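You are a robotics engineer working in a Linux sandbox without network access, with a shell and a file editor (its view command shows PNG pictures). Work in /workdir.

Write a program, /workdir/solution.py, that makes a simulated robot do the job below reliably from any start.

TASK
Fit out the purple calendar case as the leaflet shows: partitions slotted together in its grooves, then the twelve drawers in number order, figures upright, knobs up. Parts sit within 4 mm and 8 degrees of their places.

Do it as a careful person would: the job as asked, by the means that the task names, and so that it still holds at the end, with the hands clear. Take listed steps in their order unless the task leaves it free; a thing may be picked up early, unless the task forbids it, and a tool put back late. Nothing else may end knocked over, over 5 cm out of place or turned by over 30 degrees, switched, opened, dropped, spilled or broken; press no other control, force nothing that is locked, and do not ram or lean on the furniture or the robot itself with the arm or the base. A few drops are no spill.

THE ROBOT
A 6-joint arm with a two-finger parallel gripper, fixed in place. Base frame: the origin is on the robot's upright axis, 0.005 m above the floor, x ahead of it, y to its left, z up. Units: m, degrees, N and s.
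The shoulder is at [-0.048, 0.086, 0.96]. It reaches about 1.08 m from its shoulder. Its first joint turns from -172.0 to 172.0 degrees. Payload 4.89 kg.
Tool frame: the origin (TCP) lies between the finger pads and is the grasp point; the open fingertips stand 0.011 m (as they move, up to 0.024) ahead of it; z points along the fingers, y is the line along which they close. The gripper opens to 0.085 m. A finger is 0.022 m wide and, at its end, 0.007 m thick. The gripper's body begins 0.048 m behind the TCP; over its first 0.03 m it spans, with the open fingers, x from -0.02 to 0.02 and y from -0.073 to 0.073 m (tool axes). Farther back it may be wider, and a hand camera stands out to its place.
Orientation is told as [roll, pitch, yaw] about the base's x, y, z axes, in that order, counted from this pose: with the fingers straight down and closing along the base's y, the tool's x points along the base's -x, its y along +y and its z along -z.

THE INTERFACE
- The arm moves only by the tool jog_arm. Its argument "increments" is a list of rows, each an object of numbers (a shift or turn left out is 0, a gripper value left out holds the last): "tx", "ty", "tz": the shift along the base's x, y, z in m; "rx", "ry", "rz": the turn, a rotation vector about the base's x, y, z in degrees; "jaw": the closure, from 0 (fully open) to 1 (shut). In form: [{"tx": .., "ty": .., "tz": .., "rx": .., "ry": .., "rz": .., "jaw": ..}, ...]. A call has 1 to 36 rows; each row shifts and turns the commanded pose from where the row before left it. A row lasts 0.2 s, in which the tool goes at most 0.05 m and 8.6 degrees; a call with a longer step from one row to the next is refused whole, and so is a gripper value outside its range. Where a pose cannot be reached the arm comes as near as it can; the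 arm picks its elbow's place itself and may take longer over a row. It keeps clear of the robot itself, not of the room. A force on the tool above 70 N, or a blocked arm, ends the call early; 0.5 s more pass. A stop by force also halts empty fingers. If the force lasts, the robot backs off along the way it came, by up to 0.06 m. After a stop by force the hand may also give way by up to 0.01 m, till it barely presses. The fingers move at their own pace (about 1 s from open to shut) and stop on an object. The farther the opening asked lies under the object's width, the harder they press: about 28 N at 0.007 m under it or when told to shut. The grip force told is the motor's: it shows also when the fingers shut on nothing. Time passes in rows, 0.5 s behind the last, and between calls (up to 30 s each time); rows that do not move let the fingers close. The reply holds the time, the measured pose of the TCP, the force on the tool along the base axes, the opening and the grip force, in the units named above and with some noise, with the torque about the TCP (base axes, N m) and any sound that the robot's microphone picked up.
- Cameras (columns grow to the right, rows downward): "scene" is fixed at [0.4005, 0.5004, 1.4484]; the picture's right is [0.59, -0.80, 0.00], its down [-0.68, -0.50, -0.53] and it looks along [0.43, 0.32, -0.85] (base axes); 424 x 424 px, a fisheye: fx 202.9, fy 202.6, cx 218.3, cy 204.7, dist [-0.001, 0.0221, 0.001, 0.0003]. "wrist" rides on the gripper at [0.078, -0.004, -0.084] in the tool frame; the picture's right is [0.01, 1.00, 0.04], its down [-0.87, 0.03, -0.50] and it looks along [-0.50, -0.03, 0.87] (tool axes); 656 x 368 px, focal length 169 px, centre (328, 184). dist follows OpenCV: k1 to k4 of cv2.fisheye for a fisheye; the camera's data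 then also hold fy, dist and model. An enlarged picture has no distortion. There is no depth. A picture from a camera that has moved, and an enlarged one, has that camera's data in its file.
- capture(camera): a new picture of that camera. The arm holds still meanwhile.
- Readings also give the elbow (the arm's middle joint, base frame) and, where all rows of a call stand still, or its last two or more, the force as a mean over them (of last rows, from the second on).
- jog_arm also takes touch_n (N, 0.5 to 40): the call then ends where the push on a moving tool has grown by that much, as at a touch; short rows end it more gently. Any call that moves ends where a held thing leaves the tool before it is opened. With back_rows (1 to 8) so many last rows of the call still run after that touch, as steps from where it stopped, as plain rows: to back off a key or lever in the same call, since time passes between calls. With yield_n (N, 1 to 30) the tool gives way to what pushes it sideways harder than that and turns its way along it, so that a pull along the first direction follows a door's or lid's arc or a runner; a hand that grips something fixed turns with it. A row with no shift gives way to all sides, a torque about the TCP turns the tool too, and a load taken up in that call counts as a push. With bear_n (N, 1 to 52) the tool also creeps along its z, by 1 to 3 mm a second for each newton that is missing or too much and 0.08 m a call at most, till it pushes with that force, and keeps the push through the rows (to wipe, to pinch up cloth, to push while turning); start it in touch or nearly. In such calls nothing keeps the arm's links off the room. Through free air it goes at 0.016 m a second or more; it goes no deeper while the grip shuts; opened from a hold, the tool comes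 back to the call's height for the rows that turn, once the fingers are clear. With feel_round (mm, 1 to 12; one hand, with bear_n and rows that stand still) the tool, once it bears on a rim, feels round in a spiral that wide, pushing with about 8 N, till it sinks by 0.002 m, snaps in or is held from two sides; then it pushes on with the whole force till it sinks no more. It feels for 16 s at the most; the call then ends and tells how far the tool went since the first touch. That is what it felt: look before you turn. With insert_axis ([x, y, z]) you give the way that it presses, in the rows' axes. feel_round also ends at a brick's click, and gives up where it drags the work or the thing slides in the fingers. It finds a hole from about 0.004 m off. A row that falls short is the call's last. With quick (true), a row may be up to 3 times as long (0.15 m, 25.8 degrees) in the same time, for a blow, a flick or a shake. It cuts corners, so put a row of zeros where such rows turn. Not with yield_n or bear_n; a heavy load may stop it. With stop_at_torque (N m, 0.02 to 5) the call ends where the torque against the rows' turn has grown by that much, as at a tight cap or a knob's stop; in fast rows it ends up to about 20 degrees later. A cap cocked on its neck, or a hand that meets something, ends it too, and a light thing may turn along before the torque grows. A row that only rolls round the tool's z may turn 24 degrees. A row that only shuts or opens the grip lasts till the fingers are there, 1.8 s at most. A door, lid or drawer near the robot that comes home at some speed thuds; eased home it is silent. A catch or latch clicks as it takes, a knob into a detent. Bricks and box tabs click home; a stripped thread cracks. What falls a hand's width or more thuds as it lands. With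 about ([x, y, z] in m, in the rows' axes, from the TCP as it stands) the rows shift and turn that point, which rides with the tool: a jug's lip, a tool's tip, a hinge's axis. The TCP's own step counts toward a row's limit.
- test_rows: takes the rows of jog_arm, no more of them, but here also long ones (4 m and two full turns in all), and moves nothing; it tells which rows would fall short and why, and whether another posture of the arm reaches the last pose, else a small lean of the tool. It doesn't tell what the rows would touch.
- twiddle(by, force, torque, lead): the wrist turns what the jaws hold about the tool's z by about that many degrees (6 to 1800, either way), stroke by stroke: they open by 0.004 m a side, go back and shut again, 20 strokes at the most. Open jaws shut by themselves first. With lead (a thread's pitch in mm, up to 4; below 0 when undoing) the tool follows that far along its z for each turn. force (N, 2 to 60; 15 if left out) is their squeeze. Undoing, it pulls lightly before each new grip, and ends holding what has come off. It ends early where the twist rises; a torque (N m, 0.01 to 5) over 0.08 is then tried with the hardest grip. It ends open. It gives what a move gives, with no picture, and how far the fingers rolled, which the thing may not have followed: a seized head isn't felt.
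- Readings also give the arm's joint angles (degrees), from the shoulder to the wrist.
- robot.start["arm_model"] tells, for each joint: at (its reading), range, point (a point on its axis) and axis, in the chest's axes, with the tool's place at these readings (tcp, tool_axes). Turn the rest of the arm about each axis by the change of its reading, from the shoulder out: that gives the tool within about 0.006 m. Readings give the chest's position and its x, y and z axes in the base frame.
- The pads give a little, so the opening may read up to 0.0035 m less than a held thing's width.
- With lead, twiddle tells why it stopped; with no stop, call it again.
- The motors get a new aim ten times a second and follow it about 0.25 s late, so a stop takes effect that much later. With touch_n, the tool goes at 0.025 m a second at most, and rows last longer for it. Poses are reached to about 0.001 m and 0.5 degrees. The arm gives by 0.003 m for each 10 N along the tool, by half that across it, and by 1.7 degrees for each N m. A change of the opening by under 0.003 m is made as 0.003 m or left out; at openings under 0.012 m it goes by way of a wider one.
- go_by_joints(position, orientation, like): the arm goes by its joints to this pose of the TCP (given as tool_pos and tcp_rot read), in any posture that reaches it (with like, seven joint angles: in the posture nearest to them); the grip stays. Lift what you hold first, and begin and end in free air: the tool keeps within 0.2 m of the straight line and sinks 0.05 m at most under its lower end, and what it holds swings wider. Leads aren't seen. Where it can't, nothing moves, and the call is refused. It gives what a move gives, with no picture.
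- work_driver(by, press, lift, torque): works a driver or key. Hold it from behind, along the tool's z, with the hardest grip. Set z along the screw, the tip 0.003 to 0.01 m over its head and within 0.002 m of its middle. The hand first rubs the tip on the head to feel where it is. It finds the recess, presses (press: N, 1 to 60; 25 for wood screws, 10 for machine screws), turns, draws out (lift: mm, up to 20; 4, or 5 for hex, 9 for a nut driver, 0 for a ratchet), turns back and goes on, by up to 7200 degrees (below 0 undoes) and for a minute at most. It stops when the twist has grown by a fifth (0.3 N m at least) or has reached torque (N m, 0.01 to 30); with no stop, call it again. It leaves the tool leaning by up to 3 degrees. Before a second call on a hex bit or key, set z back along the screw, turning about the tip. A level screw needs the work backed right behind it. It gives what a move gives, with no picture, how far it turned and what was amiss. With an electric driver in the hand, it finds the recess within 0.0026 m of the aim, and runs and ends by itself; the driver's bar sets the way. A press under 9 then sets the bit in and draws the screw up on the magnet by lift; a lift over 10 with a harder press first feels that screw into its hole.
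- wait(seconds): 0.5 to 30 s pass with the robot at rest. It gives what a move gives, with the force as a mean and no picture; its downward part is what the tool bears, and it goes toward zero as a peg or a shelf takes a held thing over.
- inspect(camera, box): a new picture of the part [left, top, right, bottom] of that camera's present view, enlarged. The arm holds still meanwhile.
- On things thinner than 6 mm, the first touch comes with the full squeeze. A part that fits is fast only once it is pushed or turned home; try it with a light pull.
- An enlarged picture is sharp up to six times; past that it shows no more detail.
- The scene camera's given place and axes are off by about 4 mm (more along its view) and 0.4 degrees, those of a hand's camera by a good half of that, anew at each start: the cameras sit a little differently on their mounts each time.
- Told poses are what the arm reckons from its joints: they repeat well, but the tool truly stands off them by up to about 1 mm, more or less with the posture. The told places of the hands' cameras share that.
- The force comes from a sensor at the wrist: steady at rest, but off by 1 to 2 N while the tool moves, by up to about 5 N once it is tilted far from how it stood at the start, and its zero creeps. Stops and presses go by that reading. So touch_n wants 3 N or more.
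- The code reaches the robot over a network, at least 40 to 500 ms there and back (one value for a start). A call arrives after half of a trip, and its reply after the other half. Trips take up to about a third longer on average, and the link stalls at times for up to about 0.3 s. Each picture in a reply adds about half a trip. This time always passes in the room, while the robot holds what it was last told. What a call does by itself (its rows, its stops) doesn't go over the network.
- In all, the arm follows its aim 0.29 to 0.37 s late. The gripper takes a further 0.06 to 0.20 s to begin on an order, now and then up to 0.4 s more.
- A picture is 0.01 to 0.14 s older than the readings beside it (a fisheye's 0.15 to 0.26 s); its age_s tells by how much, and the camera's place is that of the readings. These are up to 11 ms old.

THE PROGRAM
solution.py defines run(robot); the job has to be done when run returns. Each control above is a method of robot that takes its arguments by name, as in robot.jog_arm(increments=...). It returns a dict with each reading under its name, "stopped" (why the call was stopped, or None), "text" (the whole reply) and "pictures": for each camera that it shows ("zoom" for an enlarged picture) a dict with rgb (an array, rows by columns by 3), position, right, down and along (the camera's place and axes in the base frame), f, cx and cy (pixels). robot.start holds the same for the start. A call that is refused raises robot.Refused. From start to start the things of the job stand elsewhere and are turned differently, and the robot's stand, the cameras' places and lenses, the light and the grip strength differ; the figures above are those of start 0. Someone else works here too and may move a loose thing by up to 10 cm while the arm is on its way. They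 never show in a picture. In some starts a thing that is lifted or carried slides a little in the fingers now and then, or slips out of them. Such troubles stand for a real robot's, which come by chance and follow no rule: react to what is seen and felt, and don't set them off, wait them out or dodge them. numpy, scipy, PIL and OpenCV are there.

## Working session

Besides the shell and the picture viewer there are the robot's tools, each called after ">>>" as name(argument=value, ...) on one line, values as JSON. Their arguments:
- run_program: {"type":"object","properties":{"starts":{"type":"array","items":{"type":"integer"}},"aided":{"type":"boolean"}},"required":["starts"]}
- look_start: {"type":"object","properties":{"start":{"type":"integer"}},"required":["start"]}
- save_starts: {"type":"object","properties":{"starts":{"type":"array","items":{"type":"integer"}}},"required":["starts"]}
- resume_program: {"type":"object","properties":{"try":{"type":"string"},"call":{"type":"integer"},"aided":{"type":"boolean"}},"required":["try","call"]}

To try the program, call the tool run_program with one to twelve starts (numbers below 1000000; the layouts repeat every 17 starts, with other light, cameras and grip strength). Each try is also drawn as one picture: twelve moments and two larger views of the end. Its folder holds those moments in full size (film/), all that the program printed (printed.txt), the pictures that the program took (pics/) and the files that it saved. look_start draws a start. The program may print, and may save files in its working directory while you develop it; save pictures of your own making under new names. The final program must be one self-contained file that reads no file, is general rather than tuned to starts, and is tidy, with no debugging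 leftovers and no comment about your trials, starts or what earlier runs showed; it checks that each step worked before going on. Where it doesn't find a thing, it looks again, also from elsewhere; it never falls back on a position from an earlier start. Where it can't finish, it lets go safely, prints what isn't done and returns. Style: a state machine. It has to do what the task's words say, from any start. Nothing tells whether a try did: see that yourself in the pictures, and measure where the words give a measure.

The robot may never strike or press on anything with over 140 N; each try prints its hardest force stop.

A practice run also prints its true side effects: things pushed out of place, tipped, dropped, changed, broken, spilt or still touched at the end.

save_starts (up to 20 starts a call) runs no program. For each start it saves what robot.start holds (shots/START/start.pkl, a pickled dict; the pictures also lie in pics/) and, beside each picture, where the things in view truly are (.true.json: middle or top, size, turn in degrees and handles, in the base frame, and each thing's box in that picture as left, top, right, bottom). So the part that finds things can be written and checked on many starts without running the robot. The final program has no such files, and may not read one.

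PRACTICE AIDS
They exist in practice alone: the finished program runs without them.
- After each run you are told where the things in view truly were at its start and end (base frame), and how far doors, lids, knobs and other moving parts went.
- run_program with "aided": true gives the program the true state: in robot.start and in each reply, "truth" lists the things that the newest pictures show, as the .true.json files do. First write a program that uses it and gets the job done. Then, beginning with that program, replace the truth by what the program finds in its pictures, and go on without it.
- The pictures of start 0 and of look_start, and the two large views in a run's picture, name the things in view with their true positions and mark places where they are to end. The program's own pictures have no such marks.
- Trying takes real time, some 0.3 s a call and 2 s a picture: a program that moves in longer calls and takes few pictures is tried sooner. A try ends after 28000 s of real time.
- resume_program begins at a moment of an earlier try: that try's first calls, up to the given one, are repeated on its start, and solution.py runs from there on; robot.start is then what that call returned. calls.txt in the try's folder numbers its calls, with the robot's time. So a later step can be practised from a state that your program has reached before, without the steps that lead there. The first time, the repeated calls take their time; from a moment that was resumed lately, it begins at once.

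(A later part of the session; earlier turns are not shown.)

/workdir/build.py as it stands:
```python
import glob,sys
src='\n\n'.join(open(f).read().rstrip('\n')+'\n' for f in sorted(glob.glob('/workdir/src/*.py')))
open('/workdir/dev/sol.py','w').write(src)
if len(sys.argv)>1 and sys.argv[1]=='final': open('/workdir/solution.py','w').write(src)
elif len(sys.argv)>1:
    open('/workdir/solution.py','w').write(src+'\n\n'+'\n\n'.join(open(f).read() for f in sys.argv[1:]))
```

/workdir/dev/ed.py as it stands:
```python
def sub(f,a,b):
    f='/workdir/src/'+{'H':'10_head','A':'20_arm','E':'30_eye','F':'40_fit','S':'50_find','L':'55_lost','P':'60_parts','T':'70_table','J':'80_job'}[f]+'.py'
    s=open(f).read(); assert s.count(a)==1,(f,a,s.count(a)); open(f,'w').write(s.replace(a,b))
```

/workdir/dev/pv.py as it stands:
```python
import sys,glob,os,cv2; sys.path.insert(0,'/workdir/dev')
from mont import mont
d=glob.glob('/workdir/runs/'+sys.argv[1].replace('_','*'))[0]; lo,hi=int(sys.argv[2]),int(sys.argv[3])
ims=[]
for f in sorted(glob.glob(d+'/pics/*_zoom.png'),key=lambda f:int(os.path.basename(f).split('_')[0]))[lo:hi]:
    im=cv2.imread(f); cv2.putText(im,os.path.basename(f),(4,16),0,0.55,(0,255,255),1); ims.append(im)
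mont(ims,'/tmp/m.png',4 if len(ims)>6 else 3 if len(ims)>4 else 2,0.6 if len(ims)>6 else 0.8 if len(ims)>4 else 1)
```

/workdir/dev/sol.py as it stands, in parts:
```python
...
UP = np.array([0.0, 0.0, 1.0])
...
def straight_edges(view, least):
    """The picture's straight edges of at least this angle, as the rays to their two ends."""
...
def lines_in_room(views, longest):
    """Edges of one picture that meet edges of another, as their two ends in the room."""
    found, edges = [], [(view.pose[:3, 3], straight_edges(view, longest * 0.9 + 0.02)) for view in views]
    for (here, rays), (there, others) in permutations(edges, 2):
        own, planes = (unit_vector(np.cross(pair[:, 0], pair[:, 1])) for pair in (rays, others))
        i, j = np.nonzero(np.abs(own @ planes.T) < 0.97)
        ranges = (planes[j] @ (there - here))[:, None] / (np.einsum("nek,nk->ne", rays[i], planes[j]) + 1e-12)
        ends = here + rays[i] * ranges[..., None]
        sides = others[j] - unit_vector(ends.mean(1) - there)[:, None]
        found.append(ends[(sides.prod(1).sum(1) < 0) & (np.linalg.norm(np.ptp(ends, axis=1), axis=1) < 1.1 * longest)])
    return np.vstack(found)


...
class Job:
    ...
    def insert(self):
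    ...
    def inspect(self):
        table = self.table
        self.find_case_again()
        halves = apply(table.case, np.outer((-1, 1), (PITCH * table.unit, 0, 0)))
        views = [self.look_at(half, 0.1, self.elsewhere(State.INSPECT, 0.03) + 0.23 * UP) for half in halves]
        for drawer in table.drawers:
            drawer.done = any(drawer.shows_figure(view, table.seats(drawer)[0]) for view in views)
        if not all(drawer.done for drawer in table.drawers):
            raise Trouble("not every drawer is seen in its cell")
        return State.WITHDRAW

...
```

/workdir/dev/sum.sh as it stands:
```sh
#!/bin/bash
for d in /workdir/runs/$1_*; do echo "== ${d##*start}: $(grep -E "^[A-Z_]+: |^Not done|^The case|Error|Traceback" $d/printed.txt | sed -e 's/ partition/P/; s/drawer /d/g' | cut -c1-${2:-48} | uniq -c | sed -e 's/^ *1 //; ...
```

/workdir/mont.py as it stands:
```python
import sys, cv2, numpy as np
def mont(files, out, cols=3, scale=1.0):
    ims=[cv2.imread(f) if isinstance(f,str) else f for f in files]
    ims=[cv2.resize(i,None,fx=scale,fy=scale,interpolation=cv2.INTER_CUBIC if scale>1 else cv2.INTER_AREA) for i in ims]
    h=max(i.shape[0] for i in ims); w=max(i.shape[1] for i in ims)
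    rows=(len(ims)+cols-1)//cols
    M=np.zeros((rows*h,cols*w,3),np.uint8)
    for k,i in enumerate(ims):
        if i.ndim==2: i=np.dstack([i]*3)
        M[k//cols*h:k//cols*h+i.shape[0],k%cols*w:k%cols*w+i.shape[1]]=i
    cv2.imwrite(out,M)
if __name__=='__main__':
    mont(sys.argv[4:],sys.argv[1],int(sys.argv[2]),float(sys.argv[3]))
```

```bash
cd /workdir && grep -h "^search" runs/020_start241/printed.txt | head -4 | cut -c1-150; grep -h "^search" runs/018_start225/printed.txt runs/018_start229/printed.txt | grep -E "^search 5" | cut -c1-150; python3 - <<'E'
import sys; sys.path.insert(0,'dev')
from ed import *
sub('L','straight_edges(view, longest * 0.9 + 0.02)','straight_edges(view, min(1.35 * longest, 0.14))')
E
python3 build.py; n=$(ls runs/021_start3002/pics/*_zoom.png | wc -l); python3 dev/pv.py 021_3002 $((n-16)) $n
```

```text
search 50 73 ('!!', (array([627.9 , 402.54, 770.21]), 21), [([0.626, 0.403, 0.771], -119.0, 21, [0.74, 0.802])])
search 130 143 ('!!', (array([617.14, 438.8 , 750.79]), 90), [([0.616, 0.439, 0.752], -118.0, 90, [0.75, 0.753])])
search 160 173 ('!!', (array([645.09, 266.55, 731.27]), 90), [([0.644, 0.267, 0.732], 4.0, 90, [0.731, 0.734])])
search 188 221 ('!!', (array([646.11, 225.97, 778.33]), 90), [([0.645, 0.227, 0.779], -9.0, 90, [0.778, 0.781])])
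search 52 95 ('!!', (array([604.38, 341.36, 785.72]), 0), [([0.604, 0.341, 0.786], -102.0, 0, [0.765, 0.807])])
search 526 539 ('!!', (array([694.42, 139.91, 794.82]), 90), [([0.695, 0.14, 0.793], -84.0, 90, [0.792, 0.795])])
search 559 572 ('!!', (array([697.25, 139.71, 794.66]), 90), [([0.697, 0.139, 0.793], -84.0, 90, [0.792, 0.795])])
search 590 603 ('!!', (array([700.1 , 140.87, 794.22]), 90), [([0.7, 0.141, 0.793], -84.0, 90, [0.792, 0.795])])
search 54 87 ('!!', (array([660.11, 422.44, 772.39]), 0), [([0.66, 0.422, 0.773], -116.0, 0, [0.752, 0.794])])
search 543 556 ('!!', (array([895.17, 190.33, 734.58]), 90), [([0.895, 0.19, 0.735], -84.0, 90, [0.733, 0.736])])
search 565 578 ('!!', (array([895.13, 190.27, 734.86]), 90), [([0.895, 0.19, 0.735], -84.0, 90, [0.733, 0.736])])
search 586 599 ('!!', (array([895.24, 190.4 , 734.82]), 90), [([0.895, 0.19, 0.735], -84.0, 90, [0.733, 0.736])])
```

View /tmp/m.png

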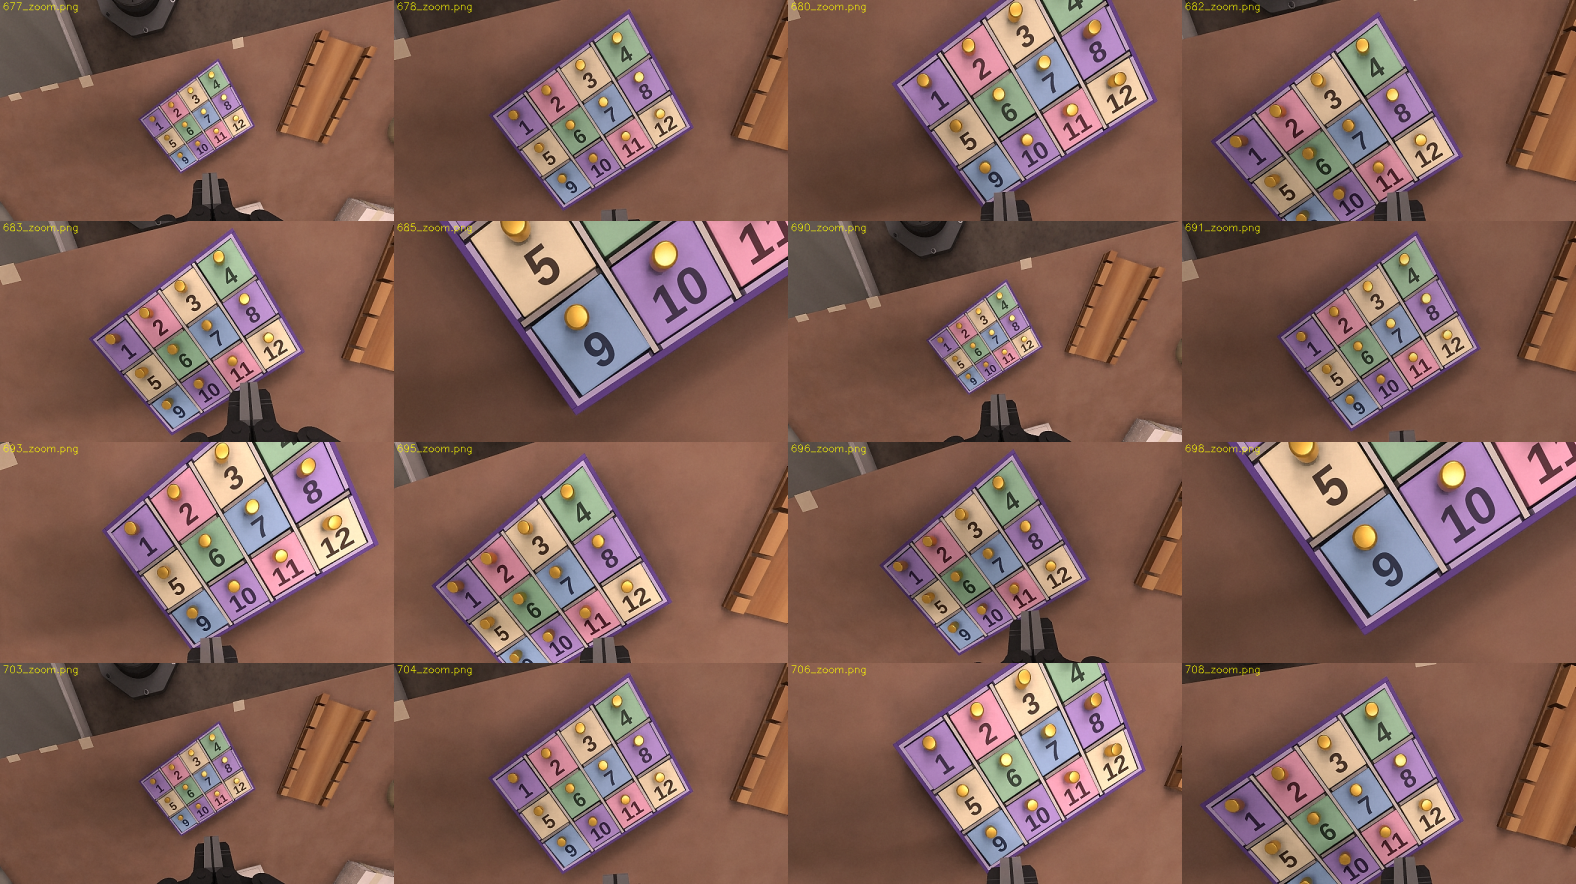

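```bash
cd /workdir && python3 - <<'E'
import sys; sys.path.insert(0,'dev')
from ed import *
sub('J','0.03) + 0.23 * UP) for half','0.03) + 0.3 * UP) for half')
E
awk 'length>120{print FILENAME":"FNR": "length}' src/*; python3 build.py dev/spy.py dev/trace.py && python3 -c "import solution" && rm -rf /tmp/src_v6 && cp -r src /tmp/src_v6
```

```text
(no output)
```

>>> run_program(starts=[3010,3013,3014,3015,3016,3017,3018,3019,3020,3022,3025,3026], aided=true)

```text
start 3010: the program ran to its end; ended at 878 s after 459 calls; force stops 0; side effects: none; picture: runs/023_start3010/film.png
truly, at the start (base frame, m): purple calendar case middle [0.677, 0.255, 0.771], turned -103.0 degrees; long partition middle [0.677, 0.567, 0.775], turned -102.0 degrees; long partition middle [0.718, 0.558, 0.775], turned -102.0 degrees; short partition middle [0.76, 0.55, 0.775], turned 78.0 degrees; short partition middle [0.801, 0.541, 0.775], turned 78.0 degrees; short partition middle [0.842, 0.533, 0.775], turned 78.0 degrees; day one drawer middle [0.832, 0.354, 0.776], turned 163.0 degrees; day two drawer middle [0.559, 0.064, 0.776], turned 78.0 degrees; day three drawer middle [0.549, -0.12, 0.776], turned 15.0 degrees; day four drawer middle [0.557, -0.022, 0.776], turned -149.0 degrees; day five drawer middle [0.793, -0.081, 0.776], turned 157.0 degrees; day six drawer middle [0.686, 0.013, 0.776], turned -71.0 degrees; day seven drawer middle [0.799, 0.036, 0.776], turned 120.0 degrees; day eight drawer middle [0.812, 0.171, 0.776], turned 120.0 degrees; day nine drawer middle [0.534, 0.401, 0.776], turned -169.0 degrees; day ten drawer middle [0.688, -0.169, 0.776], turned -8.0 degrees
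truly, at the end (base frame, m): purple calendar case middle [0.677, 0.255, 0.771], turned -103.0 degrees; long partition middle [0.7, 0.249, 0.773], turned -103.0 degrees; long partition middle [0.654, 0.26, 0.773], turned -103.0 degrees; short partition middle [0.666, 0.208, 0.773], turned -13.0 degrees; short partition middle [0.677, 0.255, 0.773], turned -13.0 degrees; short partition middle [0.688, 0.301, 0.773], turned 167.0 degrees; day one drawer middle [0.74, 0.314, 0.779], turned -104.0 degrees; day two drawer middle [0.729, 0.267, 0.779], turned -103.0 degrees; day three drawer middle [0.718, 0.22, 0.779], turned -103.0 degrees; day four drawer middle [0.707, 0.174, 0.779], turned -103.0 degrees; day five drawer middle [0.694, 0.325, 0.779], turned -103.0 degrees; day six drawer middle [0.682, 0.278, 0.779], turned -103.0 degrees; day seven drawer middle [0.672, 0.231, 0.779], turned -103.0 degrees; day eight drawer middle [0.66, 0.184, 0.779], turned -103.0 degrees; day nine drawer middle [0.646, 0.336, 0.779], turned -103.0 degrees; day ten drawer middle [0.636, 0.289, 0.779], turned -103.0 degrees

start 3013: the program ran to its end; ended at 1022 s after 477 calls; force stops 0; side effects: none; picture: runs/023_start3013/film.png
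truly, at the start (base frame, m): purple calendar case middle [0.749, 0.146, 0.769], turned -175.0 degrees; long partition middle [0.54, 0.367, 0.773], turned -93.0 degrees; long partition middle [0.583, 0.365, 0.773], turned -93.0 degrees; short partition middle [0.626, 0.363, 0.773], turned 87.0 degrees; short partition middle [0.669, 0.362, 0.773], turned 87.0 degrees; short partition middle [0.712, 0.36, 0.773], turned 87.0 degrees; day one drawer middle [0.818, -0.164, 0.774], turned -2.0 degrees; day two drawer middle [0.587, 0.034, 0.774], turned 160.0 degrees; day three drawer middle [0.577, -0.185, 0.774], turned 112.0 degrees; day four drawer middle [0.495, -0.367, 0.774], turned 62.0 degrees; day five drawer middle [0.648, -0.19, 0.774], turned -101.0 degrees; day six drawer middle [0.783, 0.0, 0.774], turned -107.0 degrees; day seven drawer middle [0.485, -0.228, 0.774], turned -153.0 degrees; day eight drawer middle [0.496, 0.072, 0.774], turned 171.0 degrees; day nine drawer middle [0.658, 0.002, 0.774], turned 113.0 degrees; day ten drawer middle [0.652, -0.083, 0.774], turned 155.0 degrees
truly, at the end (base frame, m): purple calendar case middle [0.749, 0.146, 0.769], turned -174.0 degrees; long partition middle [0.751, 0.121, 0.771], turned -174.0 degrees; long partition middle [0.746, 0.17, 0.771], turned -174.0 degrees; short partition middle [0.7, 0.141, 0.771], turned -84.0 degrees; short partition middle [0.748, 0.145, 0.771], turned -84.0 degrees; short partition middle [0.797, 0.151, 0.771], turned -84.0 degrees; day one drawer middle [0.827, 0.104, 0.778], turned -175.0 degrees; day two drawer middle [0.777, 0.1, 0.778], turned -174.0 degrees; day three drawer middle [0.729, 0.095, 0.778], turned -174.0 degrees; day four drawer middle [0.681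, 0.089, 0.778], turned -174.0 degrees; day five drawer middle [0.821, 0.153, 0.778], turned -174.0 degrees; day six drawer middle [0.772, 0.147, 0.778], turned -174.0 degrees; day seven drawer middle [0.724, 0.143, 0.778], turned -175.0 degrees; day eight drawer middle [0.676, 0.138, 0.778], turned -174.0 degrees; day nine drawer middle [0.817, 0.202, 0.778], turned -174.0 degrees; day ten drawer middle [0.768, 0.197, 0.778], turned -174.0 degrees

start 3014: the program ran to its end; ended at 963 s after 507 calls; force stops 0; side effects: none; picture: runs/023_start3014/film.png
truly, at the start (base frame, m): purple calendar case middle [0.721, 0.321, 0.755], turned -89.0 degrees; long partition middle [0.582, 0.597, 0.759], turned -105.0 degrees; long partition middle [0.626, 0.585, 0.759], turned -105.0 degrees; short partition middle [0.671, 0.573, 0.759], turned 75.0 degrees; short partition middle [0.715, 0.562, 0.759], turned 75.0 degrees; short partition middle [0.759, 0.55, 0.759], turned 75.0 degrees; day one drawer middle [0.562, 0.141, 0.76], turned -27.0 degrees; day two drawer middle [0.911, 0.354, 0.76], turned 16.0 degrees; day three drawer middle [0.593, 0.224, 0.76], turned 104.0 degrees; day four drawer middle [1.023, 0.034, 0.76], turned -54.0 degrees; day five drawer middle [0.732, -0.03, 0.76], turned -35.0 degrees; day six drawer middle [0.946, -0.12, 0.76], turned -11.0 degrees; day seven drawer middle [0.782, 0.141, 0.76], turned -134.0 degrees; day eight drawer middle [0.66, 0.091, 0.76], turned 103.0 degrees; day nine drawer middle [0.802, -0.147, 0.76], turned 73.0 degrees; day ten drawer middle [0.895, 0.061, 0.76], turned -152.0 degrees
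truly, at the end (base frame, m): purple calendar case middle [0.721, 0.321, 0.755], turned -89.0 degrees; long partition middle [0.747, 0.322, 0.757], turned 91.0 degrees; long partition middle [0.695, 0.321, 0.757], turned 91.0 degrees; short partition middle [0.722, 0.27, 0.757], turned 1.0 degrees; short partition middle [0.721, 0.321, 0.757], turned 1.0 degrees; short partition middle [0.72, 0.373, 0.757], turned 1.0 degrees; day one drawer middle [0.77, 0.4, 0.764], turned -89.0 degrees; day two drawer middle [0.772, 0.348, 0.764], turned -89.0 degrees; day three drawer middle [0.774, 0.297, 0.764], turned -89.0 degrees; day four drawer middle [0.774, 0.245, 0.764], turned -88.0 degrees; day five drawer middle [0.719, 0.399, 0.764], turned -89.0 degrees; day six drawer middle [0.72, 0.348, 0.764], turned -89.0 degrees; day seven drawer middle [0.722, 0.295, 0.764], turned -89.0 degrees; day eight drawer middle [0.723, 0.243, 0.764], turned -89.0 degrees; day nine drawer middle [0.667, 0.398, 0.764], turned -89.0 degrees; day ten drawer middle [0.668, 0.346, 0.764], turned -89.0 degrees

start 3015: the program ran to its end; ended at 995 s after 476 calls; force stops 0; side effects: none; picture: runs/023_start3015/film.png
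truly, at the start (base frame, m): purple calendar case middle [0.604, 0.265, 0.77], turned -69.0 degrees; long partition middle [0.447, 0.551, 0.774], turned -104.0 degrees; long partition middle [0.495, 0.539, 0.774], turned -104.0 degrees; short partition middle [0.542, 0.528, 0.774], turned 76.0 degrees; short partition middle [0.589, 0.517, 0.774], turned 76.0 degrees; short partition middle [0.636, 0.505, 0.774], turned 76.0 degrees; day one drawer middle [0.501, -0.041, 0.775], turned -170.0 degrees; day two drawer middle [0.869, -0.013, 0.775], turned -35.0 degrees; day three drawer middle [0.524, -0.153, 0.775], turned 170.0 degrees; day four drawer middle [0.644, -0.038, 0.775], turned 9.0 degrees; day five drawer middle [0.779, 0.372, 0.775], turned 177.0 degrees; day six drawer middle [0.774, -0.103, 0.775], turned 31.0 degrees; day seven drawer middle [0.489, 0.1, 0.775], turned 108.0 degrees; day eight drawer middle [0.663, -0.2, 0.775], turned -131.0 degrees; day nine drawer middle [0.789, 0.08, 0.775], turned 75.0 degrees; day ten drawer middle [0.473, 0.225, 0.775], turned 27.0 degrees
truly, at the end (base frame, m): purple calendar case middle [0.605, 0.265, 0.77], turned -69.0 degrees; long partition middle [0.631, 0.275, 0.772], turned 111.0 degrees; long partition middle [0.579, 0.255, 0.772], turned 111.0 degrees; short partition middle [0.625, 0.213, 0.772], turned 21.0 degrees; short partition middle [0.605, 0.265, 0.772], turned 21.0 degrees; short partition middle [0.586, 0.317, 0.772], turned 21.0 degrees; day one drawer middle [0.627, 0.361, 0.779], turned -69.0 degrees; day two drawer middle [0.647, 0.31, 0.779], turned -69.0 degrees; day three drawer middle [0.666, 0.259, 0.779], turned -69.0 degrees; day four drawer middle [0.686, 0.207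, 0.779], turned -69.0 degrees; day five drawer middle [0.576, 0.342, 0.779], turned -69.0 degrees; day six drawer middle [0.597, 0.291, 0.779], turned -69.0 degrees; day seven drawer middle [0.615, 0.239, 0.779], turned -71.0 degrees; day eight drawer middle [0.635, 0.188, 0.779], turned -69.0 degrees; day nine drawer middle [0.525, 0.322, 0.779], turned -69.0 degrees; day ten drawer middle [0.544, 0.272, 0.779], turned -69.0 degrees

start 3016: the program ran to its end; ended at 853 s after 458 calls; force stops 0; side effects: none; picture: runs/023_start3016/film.png
truly, at the start (base frame, m): purple calendar case middle [0.744, 0.237, 0.768], turned -98.0 degrees; long partition middle [0.708, 0.518, 0.771], turned -97.0 degrees; long partition middle [0.747, 0.496, 0.771], turned -97.0 degrees; short partition middle [0.79, 0.495, 0.771], turned 83.0 degrees; short partition middle [0.833, 0.49, 0.771], turned 83.0 degrees; short partition middle [0.875, 0.485, 0.771], turned 83.0 degrees; day one drawer middle [0.924, 0.319, 0.772], turned -9.0 degrees; day two drawer middle [0.933, 0.058, 0.772], turned 175.0 degrees; day three drawer middle [0.707, 0.024, 0.772], turned 48.0 degrees; day four drawer middle [0.63, -0.055, 0.772], turned -56.0 degrees; day five drawer middle [0.84, -0.101, 0.772], turned -156.0 degrees; day six drawer middle [0.707, -0.26, 0.772], turned -136.0 degrees; day seven drawer middle [0.578, 0.258, 0.772], turned 179.0 degrees; day eight drawer middle [0.879, 0.168, 0.772], turned 60.0 degrees; day nine drawer middle [0.85, 0.055, 0.772], turned -137.0 degrees; day ten drawer middle [0.977, -0.072, 0.772], turned 179.0 degrees
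truly, at the end (base frame, m): purple calendar case middle [0.744, 0.238, 0.768], turned -98.0 degrees; long partition middle [0.767, 0.234, 0.769], turned -98.0 degrees; long partition middle [0.72, 0.241, 0.769], turned -98.0 degrees; short partition middle [0.737, 0.19, 0.769], turned -8.0 degrees; short partition middle [0.744, 0.238, 0.769], turned 172.0 degrees; short partition middle [0.751, 0.285, 0.769], turned 172.0 degrees; day one drawer middle [0.802, 0.302, 0.776], turned -98.0 degrees; day two drawer middle [0.796, 0.255, 0.776], turned -98.0 degrees; day three drawer middle [0.789, 0.207, 0.776], turned -98.0 degrees; day four drawer middle [0.781, 0.16, 0.776], turned -98.0 degrees; day five drawer middle [0.754, 0.31, 0.776], turned -98.0 degrees; day six drawer middle [0.747, 0.262, 0.776], turned -98.0 degrees; day seven drawer middle [0.74, 0.214, 0.776], turned -98.0 degrees; day eight drawer middle [0.734, 0.167, 0.776], turned -98.0 degrees; day nine drawer middle [0.706, 0.316, 0.776], turned -98.0 degrees; day ten drawer middle [0.699, 0.268, 0.776], turned -98.0 degrees

start 3017: the program ran to its end; ended at 963 s after 457 calls; force stops 0; side effects: none; picture: runs/023_start3017/film.png
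truly, at the start (base frame, m): purple calendar case middle [0.753, 0.232, 0.756], turned -171.0 degrees; long partition middle [0.624, 0.469, 0.76], turned -113.0 degrees; long partition middle [0.655, 0.432, 0.76], turned -113.0 degrees; short partition middle [0.704, 0.436, 0.76], turned 67.0 degrees; short partition middle [0.744, 0.419, 0.76], turned 67.0 degrees; short partition middle [0.784, 0.403, 0.76], turned 67.0 degrees; day one drawer middle [0.812, 0.058, 0.761], turned 52.0 degrees; day two drawer middle [0.534, -0.1, 0.761], turned 173.0 degrees; day three drawer middle [0.785, -0.138, 0.761], turned 53.0 degrees; day four drawer middle [0.833, -0.009, 0.761], turned 102.0 degrees; day five drawer middle [0.731, 0.029, 0.761], turned -93.0 degrees; day six drawer middle [0.734, -0.081, 0.761], turned -140.0 degrees; day seven drawer middle [0.62, -0.085, 0.761], turned 113.0 degrees; day eight drawer middle [0.606, 0.013, 0.761], turned -90.0 degrees; day nine drawer middle [0.521, 0.121, 0.761], turned 93.0 degrees; day ten drawer middle [0.659, -0.179, 0.761], turned 36.0 degrees
truly, at the end (base frame, m): purple calendar case middle [0.753, 0.232, 0.756], turned -171.0 degrees; long partition middle [0.757, 0.208, 0.758], turned -171.0 degrees; long partition middle [0.75, 0.256, 0.758], turned -171.0 degrees; short partition middle [0.705, 0.224, 0.758], turned -81.0 degrees; short partition middle [0.753, 0.232, 0.758], turned -81.0 degrees; short partition middle [0.801, 0.24, 0.758], turned -81.0 degrees; day one drawer middle [0.834, 0.194, 0.765], turned -171.0 degrees; day two drawer middle [0.785, 0.187, 0.765], turned -171.0 degrees; day three drawer middle [0.737, 0.179, 0.765], turned -171.0 degrees; day four drawer middle [0.688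, 0.172, 0.765], turned -171.0 degrees; day five drawer middle [0.825, 0.243, 0.765], turned -171.0 degrees; day six drawer middle [0.778, 0.236, 0.765], turned -171.0 degrees; day seven drawer middle [0.73, 0.227, 0.765], turned -171.0 degrees; day eight drawer middle [0.681, 0.221, 0.765], turned -171.0 degrees; day nine drawer middle [0.818, 0.291, 0.765], turned -171.0 degrees; day ten drawer middle [0.77, 0.284, 0.765], turned -171.0 degrees

start 3018: the program ran to its end; ended at 815 s after 458 calls; force stops 0; side effects: none; picture: runs/023_start3018/film.png
truly, at the start (base frame, m): purple calendar case middle [0.697, 0.069, 0.753], turned -112.0 degrees; long partition middle [0.696, 0.409, 0.757], turned -123.0 degrees; long partition middle [0.732, 0.387, 0.757], turned -123.0 degrees; short partition middle [0.771, 0.37, 0.757], turned 57.0 degrees; short partition middle [0.807, 0.347, 0.757], turned 57.0 degrees; short partition middle [0.842, 0.324, 0.757], turned 57.0 degrees; day one drawer middle [0.819, 0.028, 0.758], turned 21.0 degrees; day two drawer middle [0.535, -0.341, 0.758], turned -13.0 degrees; day three drawer middle [0.499, -0.172, 0.758], turned -50.0 degrees; day four drawer middle [0.53, -0.037, 0.758], turned -161.0 degrees; day five drawer middle [0.738, -0.142, 0.758], turned -151.0 degrees; day six drawer middle [0.705, -0.208, 0.758], turned 135.0 degrees; day seven drawer middle [0.59, -0.218, 0.758], turned -141.0 degrees; day eight drawer middle [0.657, -0.384, 0.758], turned 137.0 degrees; day nine drawer middle [0.563, 0.068, 0.758], turned 71.0 degrees; day ten drawer middle [0.756, -0.386, 0.758], turned 176.0 degrees
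truly, at the end (base frame, m): purple calendar case middle [0.698, 0.068, 0.753], turned -112.0 degrees; long partition middle [0.721, 0.059, 0.755], turned -112.0 degrees; long partition middle [0.676, 0.077, 0.755], turned -112.0 degrees; short partition middle [0.68, 0.024, 0.755], turned -22.0 degrees; short partition middle [0.698, 0.068, 0.755], turned -22.0 degrees; short partition middle [0.717, 0.113, 0.755], turned -22.0 degrees; day one drawer middle [0.769, 0.117, 0.762], turned -112.0 degrees; day two drawer middle [0.752, 0.072, 0.762], turned -112.0 degrees; day three drawer middle [0.734, 0.028, 0.762], turned -112.0 degrees; day four drawer middle [0.716, -0.015, 0.762], turned -112.0 degrees; day five drawer middle [0.725, 0.135, 0.762], turned -112.0 degrees; day six drawer middle [0.708, 0.09, 0.762], turned -112.0 degrees; day seven drawer middle [0.689, 0.046, 0.762], turned -112.0 degrees; day eight drawer middle [0.671, 0.002, 0.762], turned -113.0 degrees; day nine drawer middle [0.681, 0.153, 0.762], turned -112.0 degrees; day ten drawer middle [0.663, 0.108, 0.762], turned -112.0 degrees

start 3019: the program ran to its end; ended at 1053 s after 508 calls; force stops 0; side effects: none; picture: runs/023_start3019/film.png
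truly, at the start (base frame, m): purple calendar case middle [0.693, 0.275, 0.772], turned 118.0 degrees; long partition middle [0.574, 0.602, 0.776], turned -109.0 degrees; long partition middle [0.615, 0.587, 0.776], turned -109.0 degrees; short partition middle [0.656, 0.572, 0.776], turned 71.0 degrees; short partition middle [0.698, 0.558, 0.776], turned 71.0 degrees; short partition middle [0.739, 0.543, 0.776], turned 71.0 degrees; day one drawer middle [0.749, 0.104, 0.777], turned -158.0 degrees; day two drawer middle [0.773, -0.074, 0.777], turned 77.0 degrees; day three drawer middle [0.991, -0.043, 0.777], turned 58.0 degrees; day four drawer middle [0.876, 0.284, 0.777], turned -118.0 degrees; day five drawer middle [0.914, 0.071, 0.777], turned 25.0 degrees; day six drawer middle [0.844, 0.182, 0.777], turned 92.0 degrees; day seven drawer middle [0.849, -0.012, 0.777], turned 91.0 degrees; day eight drawer middle [0.687, 0.02, 0.777], turned 69.0 degrees; day nine drawer middle [0.671, -0.086, 0.777], turned 179.0 degrees; day ten drawer middle [0.76, -0.151, 0.777], turned 47.0 degrees
truly, at the end (base frame, m): purple calendar case middle [0.694, 0.275, 0.772], turned 118.0 degrees; long partition middle [0.672, 0.263, 0.774], turned 118.0 degrees; long partition middle [0.716, 0.287, 0.774], turned 118.0 degrees; short partition middle [0.671, 0.319, 0.774], turned 28.0 degrees; short partition middle [0.694, 0.275, 0.774], turned 28.0 degrees; short partition middle [0.718, 0.231, 0.774], turned 28.0 degrees; day one drawer middle [0.686, 0.187, 0.781], turned 119.0 degrees; day two drawer middle [0.662, 0.23, 0.781], turned 118.0 degrees; day three drawer middle [0.639, 0.272, 0.781], turned 118.0 degrees; day four drawer middle [0.616, 0.317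, 0.781], turned 119.0 degrees; day five drawer middle [0.729, 0.209, 0.781], turned 118.0 degrees; day six drawer middle [0.705, 0.253, 0.781], turned 118.0 degrees; day seven drawer middle [0.682, 0.297, 0.781], turned 118.0 degrees; day eight drawer middle [0.659, 0.34, 0.781], turned 118.0 degrees; day nine drawer middle [0.773, 0.233, 0.781], turned 119.0 degrees; day ten drawer middle [0.749, 0.276, 0.781], turned 118.0 degrees

start 3020: the program ran to its end; ended at 958 s after 515 calls; force stops 0; side effects: none; picture: runs/023_start3020/film.png
truly, at the start (base frame, m): purple calendar case middle [0.73, 0.297, 0.771], turned -85.0 degrees; long partition middle [0.712, 0.529, 0.774], turned -68.0 degrees; long partition middle [0.757, 0.541, 0.774], turned -67.0 degrees; short partition middle [0.796, 0.564, 0.774], turned 112.0 degrees; short partition middle [0.837, 0.581, 0.774], turned 112.0 degrees; short partition middle [0.879, 0.598, 0.774], turned 112.0 degrees; day one drawer middle [0.983, 0.005, 0.776], turned 39.0 degrees; day two drawer middle [0.866, 0.062, 0.776], turned -1.0 degrees; day three drawer middle [0.759, 0.093, 0.776], turned 95.0 degrees; day four drawer middle [0.855, -0.128, 0.776], turned -68.0 degrees; day five drawer middle [0.768, 0.028, 0.776], turned -94.0 degrees; day six drawer middle [0.691, -0.101, 0.776], turned 162.0 degrees; day seven drawer middle [0.668, 0.001, 0.776], turned 95.0 degrees; day eight drawer middle [0.648, 0.104, 0.776], turned 135.0 degrees; day nine drawer middle [0.594, 0.011, 0.776], turned -151.0 degrees; day ten drawer middle [0.888, 0.185, 0.776], turned -55.0 degrees
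truly, at the end (base frame, m): purple calendar case middle [0.729, 0.296, 0.77], turned -85.0 degrees; long partition middle [0.754, 0.299, 0.772], turned -85.0 degrees; long partition middle [0.703, 0.294, 0.772], turned -85.0 degrees; short partition middle [0.733, 0.245, 0.772], turned -175.0 degrees; short partition middle [0.729, 0.297, 0.772], turned -175.0 degrees; short partition middle [0.725, 0.348, 0.772], turned -175.0 degrees; day one drawer middle [0.774, 0.378, 0.78], turned -85.0 degrees; day two drawer middle [0.778, 0.327, 0.78], turned -85.0 degrees; day three drawer middle [0.783, 0.275, 0.78], turned -87.0 degrees; day four drawer middle [0.787, 0.224, 0.78], turned -85.0 degrees; day five drawer middle [0.722, 0.374, 0.78], turned -86.0 degrees; day six drawer middle [0.727, 0.323, 0.78], turned -86.0 degrees; day seven drawer middle [0.732, 0.27, 0.78], turned -85.0 degrees; day eight drawer middle [0.735, 0.219, 0.78], turned -86.0 degrees; day nine drawer middle [0.671, 0.369, 0.78], turned -85.0 degrees; day ten drawer middle [0.677, 0.317, 0.78], turned -85.0 degrees

start 3022: the program ran to its end; ended at 1028 s after 508 calls; force stops 0; side effects: none; picture: runs/023_start3022/film.png
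truly, at the start (base frame, m): purple calendar case middle [0.722, 0.314, 0.772], turned -81.0 degrees; long partition middle [0.596, 0.611, 0.776], turned -89.0 degrees; long partition middle [0.641, 0.612, 0.776], turned -89.0 degrees; short partition middle [0.685, 0.613, 0.776], turned 91.0 degrees; short partition middle [0.73, 0.614, 0.776], turned 91.0 degrees; short partition middle [0.775, 0.615, 0.776], turned -89.0 degrees; day one drawer middle [0.658, 0.007, 0.777], turned 66.0 degrees; day two drawer middle [0.59, 0.312, 0.777], turned -179.0 degrees; day three drawer middle [0.838, -0.052, 0.777], turned 126.0 degrees; day four drawer middle [0.565, -0.143, 0.777], turned 89.0 degrees; day five drawer middle [0.926, 0.116, 0.777], turned -114.0 degrees; day six drawer middle [0.827, 0.056, 0.777], turned -136.0 degrees; day seven drawer middle [0.587, 0.06, 0.777], turned -30.0 degrees; day eight drawer middle [0.803, 0.132, 0.777], turned -35.0 degrees; day nine drawer middle [0.715, 0.143, 0.777], turned -115.0 degrees; day ten drawer middle [0.949, -0.047, 0.777], turned -1.0 degrees
truly, at the end (base frame, m): purple calendar case middle [0.722, 0.314, 0.772], turned -81.0 degrees; long partition middle [0.747, 0.318, 0.774], turned -81.0 degrees; long partition middle [0.697, 0.31, 0.774], turned -81.0 degrees; short partition middle [0.729, 0.264, 0.774], turned -171.0 degrees; short partition middle [0.722, 0.314, 0.774], turned -171.0 degrees; short partition middle [0.715, 0.364, 0.774], turned 9.0 degrees; day one drawer middle [0.762, 0.397, 0.781], turned -81.0 degrees; day two drawer middle [0.769, 0.347, 0.781], turned -82.0 degrees; day three drawer middle [0.776, 0.297, 0.781], turned -82.0 degrees; day four drawer middle [0.784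, 0.246, 0.781], turned -81.0 degrees; day five drawer middle [0.711, 0.389, 0.781], turned -81.0 degrees; day six drawer middle [0.719, 0.339, 0.781], turned -81.0 degrees; day seven drawer middle [0.726, 0.289, 0.781], turned -82.0 degrees; day eight drawer middle [0.734, 0.239, 0.781], turned -82.0 degrees; day nine drawer middle [0.661, 0.382, 0.781], turned -81.0 degrees; day ten drawer middle [0.668, 0.332, 0.781], turned -81.0 degrees

start 3025: the program ran to its end; ended at 1376 s after 579 calls; force stops 0; side effects: none; picture: runs/023_start3025/film.png
truly, at the start (base frame, m): purple calendar case middle [0.735, 0.316, 0.763], turned -77.0 degrees; long partition middle [0.695, 0.6, 0.766], turned -88.0 degrees; long partition middle [0.74, 0.601, 0.766], turned -88.0 degrees; short partition middle [0.785, 0.603, 0.766], turned 92.0 degrees; short partition middle [0.83, 0.605, 0.766], turned 92.0 degrees; short partition middle [0.876, 0.606, 0.766], turned 92.0 degrees; day one drawer middle [0.712, -0.08, 0.768], turned 29.0 degrees; day two drawer middle [0.755, 0.069, 0.768], turned -101.0 degrees; day three drawer middle [0.928, -0.081, 0.768], turned 95.0 degrees; day four drawer middle [0.6, 0.063, 0.768], turned 56.0 degrees; day five drawer middle [0.599, 0.155, 0.768], turned -55.0 degrees; day six drawer middle [0.627, -0.138, 0.768], turned 108.0 degrees; day seven drawer middle [0.889, 0.147, 0.768], turned 179.0 degrees; day eight drawer middle [0.874, 0.399, 0.768], turned -125.0 degrees; day nine drawer middle [0.876, 0.072, 0.768], turned 132.0 degrees; day ten drawer middle [0.699, 0.142, 0.768], turned -82.0 degrees
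truly, at the end (base frame, m): purple calendar case middle [0.736, 0.317, 0.763], turned -77.0 degrees; long partition middle [0.761, 0.323, 0.764], turned -76.0 degrees; long partition middle [0.711, 0.311, 0.764], turned 103.0 degrees; short partition middle [0.749, 0.267, 0.764], turned -167.0 degrees; short partition middle [0.737, 0.317, 0.764], turned -167.0 degrees; short partition middle [0.724, 0.367, 0.764], turned -166.0 degrees; day one drawer middle [0.768, 0.403, 0.772], turned -76.0 degrees; day two drawer middle [0.78, 0.354, 0.772], turned -76.0 degrees; day three drawer middle [0.793, 0.304, 0.772], turned -76.0 degrees; day four drawer middle [0.804, 0.254, 0.772], turned -77.0 degrees; day five drawer middle [0.718, 0.392, 0.772], turned -77.0 degrees; day six drawer middle [0.73, 0.342, 0.772], turned -77.0 degrees; day seven drawer middle [0.743, 0.292, 0.772], turned -76.0 degrees; day eight drawer middle [0.754, 0.242, 0.772], turned -77.0 degrees; day nine drawer middle [0.669, 0.38, 0.772], turned -77.0 degrees; day ten drawer middle [0.68, 0.33, 0.772], turned -77.0 degrees

start 3026: the program ran to its end; ended at 999 s after 531 calls; force stops 0; side effects: none; picture: runs/023_start3026/film.png
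truly, at the start (base frame, m): purple calendar case middle [0.697, 0.336, 0.76], turned -157.0 degrees; long partition middle [0.638, 0.575, 0.764], turned -70.0 degrees; long partition middle [0.682, 0.591, 0.764], turned -70.0 degrees; short partition middle [0.725, 0.607, 0.764], turned 110.0 degrees; short partition middle [0.769, 0.623, 0.764], turned 110.0 degrees; short partition middle [0.812, 0.639, 0.764], turned 110.0 degrees; day one drawer middle [0.679, -0.13, 0.765], turned -102.0 degrees; day two drawer middle [0.846, 0.05, 0.765], turned -139.0 degrees; day three drawer middle [0.826, -0.033, 0.765], turned -128.0 degrees; day four drawer middle [0.871, 0.233, 0.765], turned -90.0 degrees; day five drawer middle [0.803, 0.15, 0.765], turned -54.0 degrees; day six drawer middle [0.908, -0.067, 0.765], turned 170.0 degrees; day seven drawer middle [0.903, 0.16, 0.765], turned 178.0 degrees; day eight drawer middle [0.589, 0.083, 0.765], turned -1.0 degrees; day nine drawer middle [0.909, 0.32, 0.765], turned -104.0 degrees; day ten drawer middle [0.694, 0.175, 0.765], turned -64.0 degrees
truly, at the end (base frame, m): purple calendar case middle [0.697, 0.337, 0.76], turned -157.0 degrees; long partition middle [0.708, 0.312, 0.762], turned 23.0 degrees; long partition middle [0.687, 0.36, 0.762], turned 23.0 degrees; short partition middle [0.649, 0.316, 0.762], turned 114.0 degrees; short partition middle [0.697, 0.337, 0.762], turned 113.0 degrees; short partition middle [0.746, 0.357, 0.762], turned 113.0 degrees; day one drawer middle [0.791, 0.319, 0.769], turned -157.0 degrees; day two drawer middle [0.742, 0.298, 0.769], turned -158.0 degrees; day three drawer middle [0.695, 0.278, 0.769], turned -158.0 degrees; day four drawer middle [0.646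, 0.257, 0.769], turned -157.0 degrees; day five drawer middle [0.77, 0.367, 0.769], turned -156.0 degrees; day six drawer middle [0.722, 0.347, 0.769], turned -156.0 degrees; day seven drawer middle [0.673, 0.326, 0.769], turned -157.0 degrees; day eight drawer middle [0.626, 0.306, 0.769], turned -157.0 degrees; day nine drawer middle [0.749, 0.416, 0.769], turned -157.0 degrees; day ten drawer middle [0.701, 0.395, 0.769], turned -157.0 degrees
```

```bash
cd /workdir && ls runs | tail -15 && dev/sum.sh 023 2>&1 | cut -c1-220 | head -120
```

```text
022_start3003
022_start3005
022_start3010
023_start3010
023_start3013
023_start3014
023_start3015
023_start3016
023_start3017
023_start3018
023_start3019
023_start3020
023_start3022
023_start3025
023_start3026
== 3010: The case is fitted out.|
== 3013: The case is fitted out.|
== 3014: CARRY: stopped in row 4: the held thing left the|CARRY: stopped in row 7: the held thing left the|The case is fitted out.|
== 3015: INSERT: d4 caught on an edge|The case is fitted out.|
== 3016: The case is fitted out.|
== 3017: The case is fitted out.|
== 3018: The case is fitted out.|
== 3019: CARRY: stopped in row 6: the held thing left the|The case is fitted out.|
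== 3020: APPROACH: d12 isn't where it was|The case is fitted out.|
== 3022: CARRY: stopped in row 7: the held thing left the|APPROACH: d9 isn't where it was|The case is fitted out.|
== 3025: CARRY: stopped in row 4: the held thing left the|2 CARRY: stopped in row 5: the held thing left the|The case is fitted out.|
== 3026: CARRY: stopped in row 5: the held thing left the|The case is fitted out.|
```

```bash
cd /workdir && diff -r src /tmp/src_v6 && echo same; wc -l src/*
```

```text
same
  175 src/10_head.py
  106 src/20_arm.py
  141 src/30_eye.py
  174 src/40_fit.py
  195 src/50_find.py
   48 src/55_lost.py
  299 src/60_parts.py
  248 src/70_table.py
  495 src/80_job.py
 1881 total
```

```bash
cd /workdir && python3 build.py final && wc -l solution.py && python3 -c "import ast;ast.parse(open('solution.py').read())" && grep -nE "open\(|pickle|truth|import os|imwrite|np\.save|\.save\(" solution.py; python3 -m pyflakes solution.py 2>&1 | head; cp solution.py /tmp/solution_v6.py
```

```text
1897 solution.py
python3.13: No module named pyflakes
```

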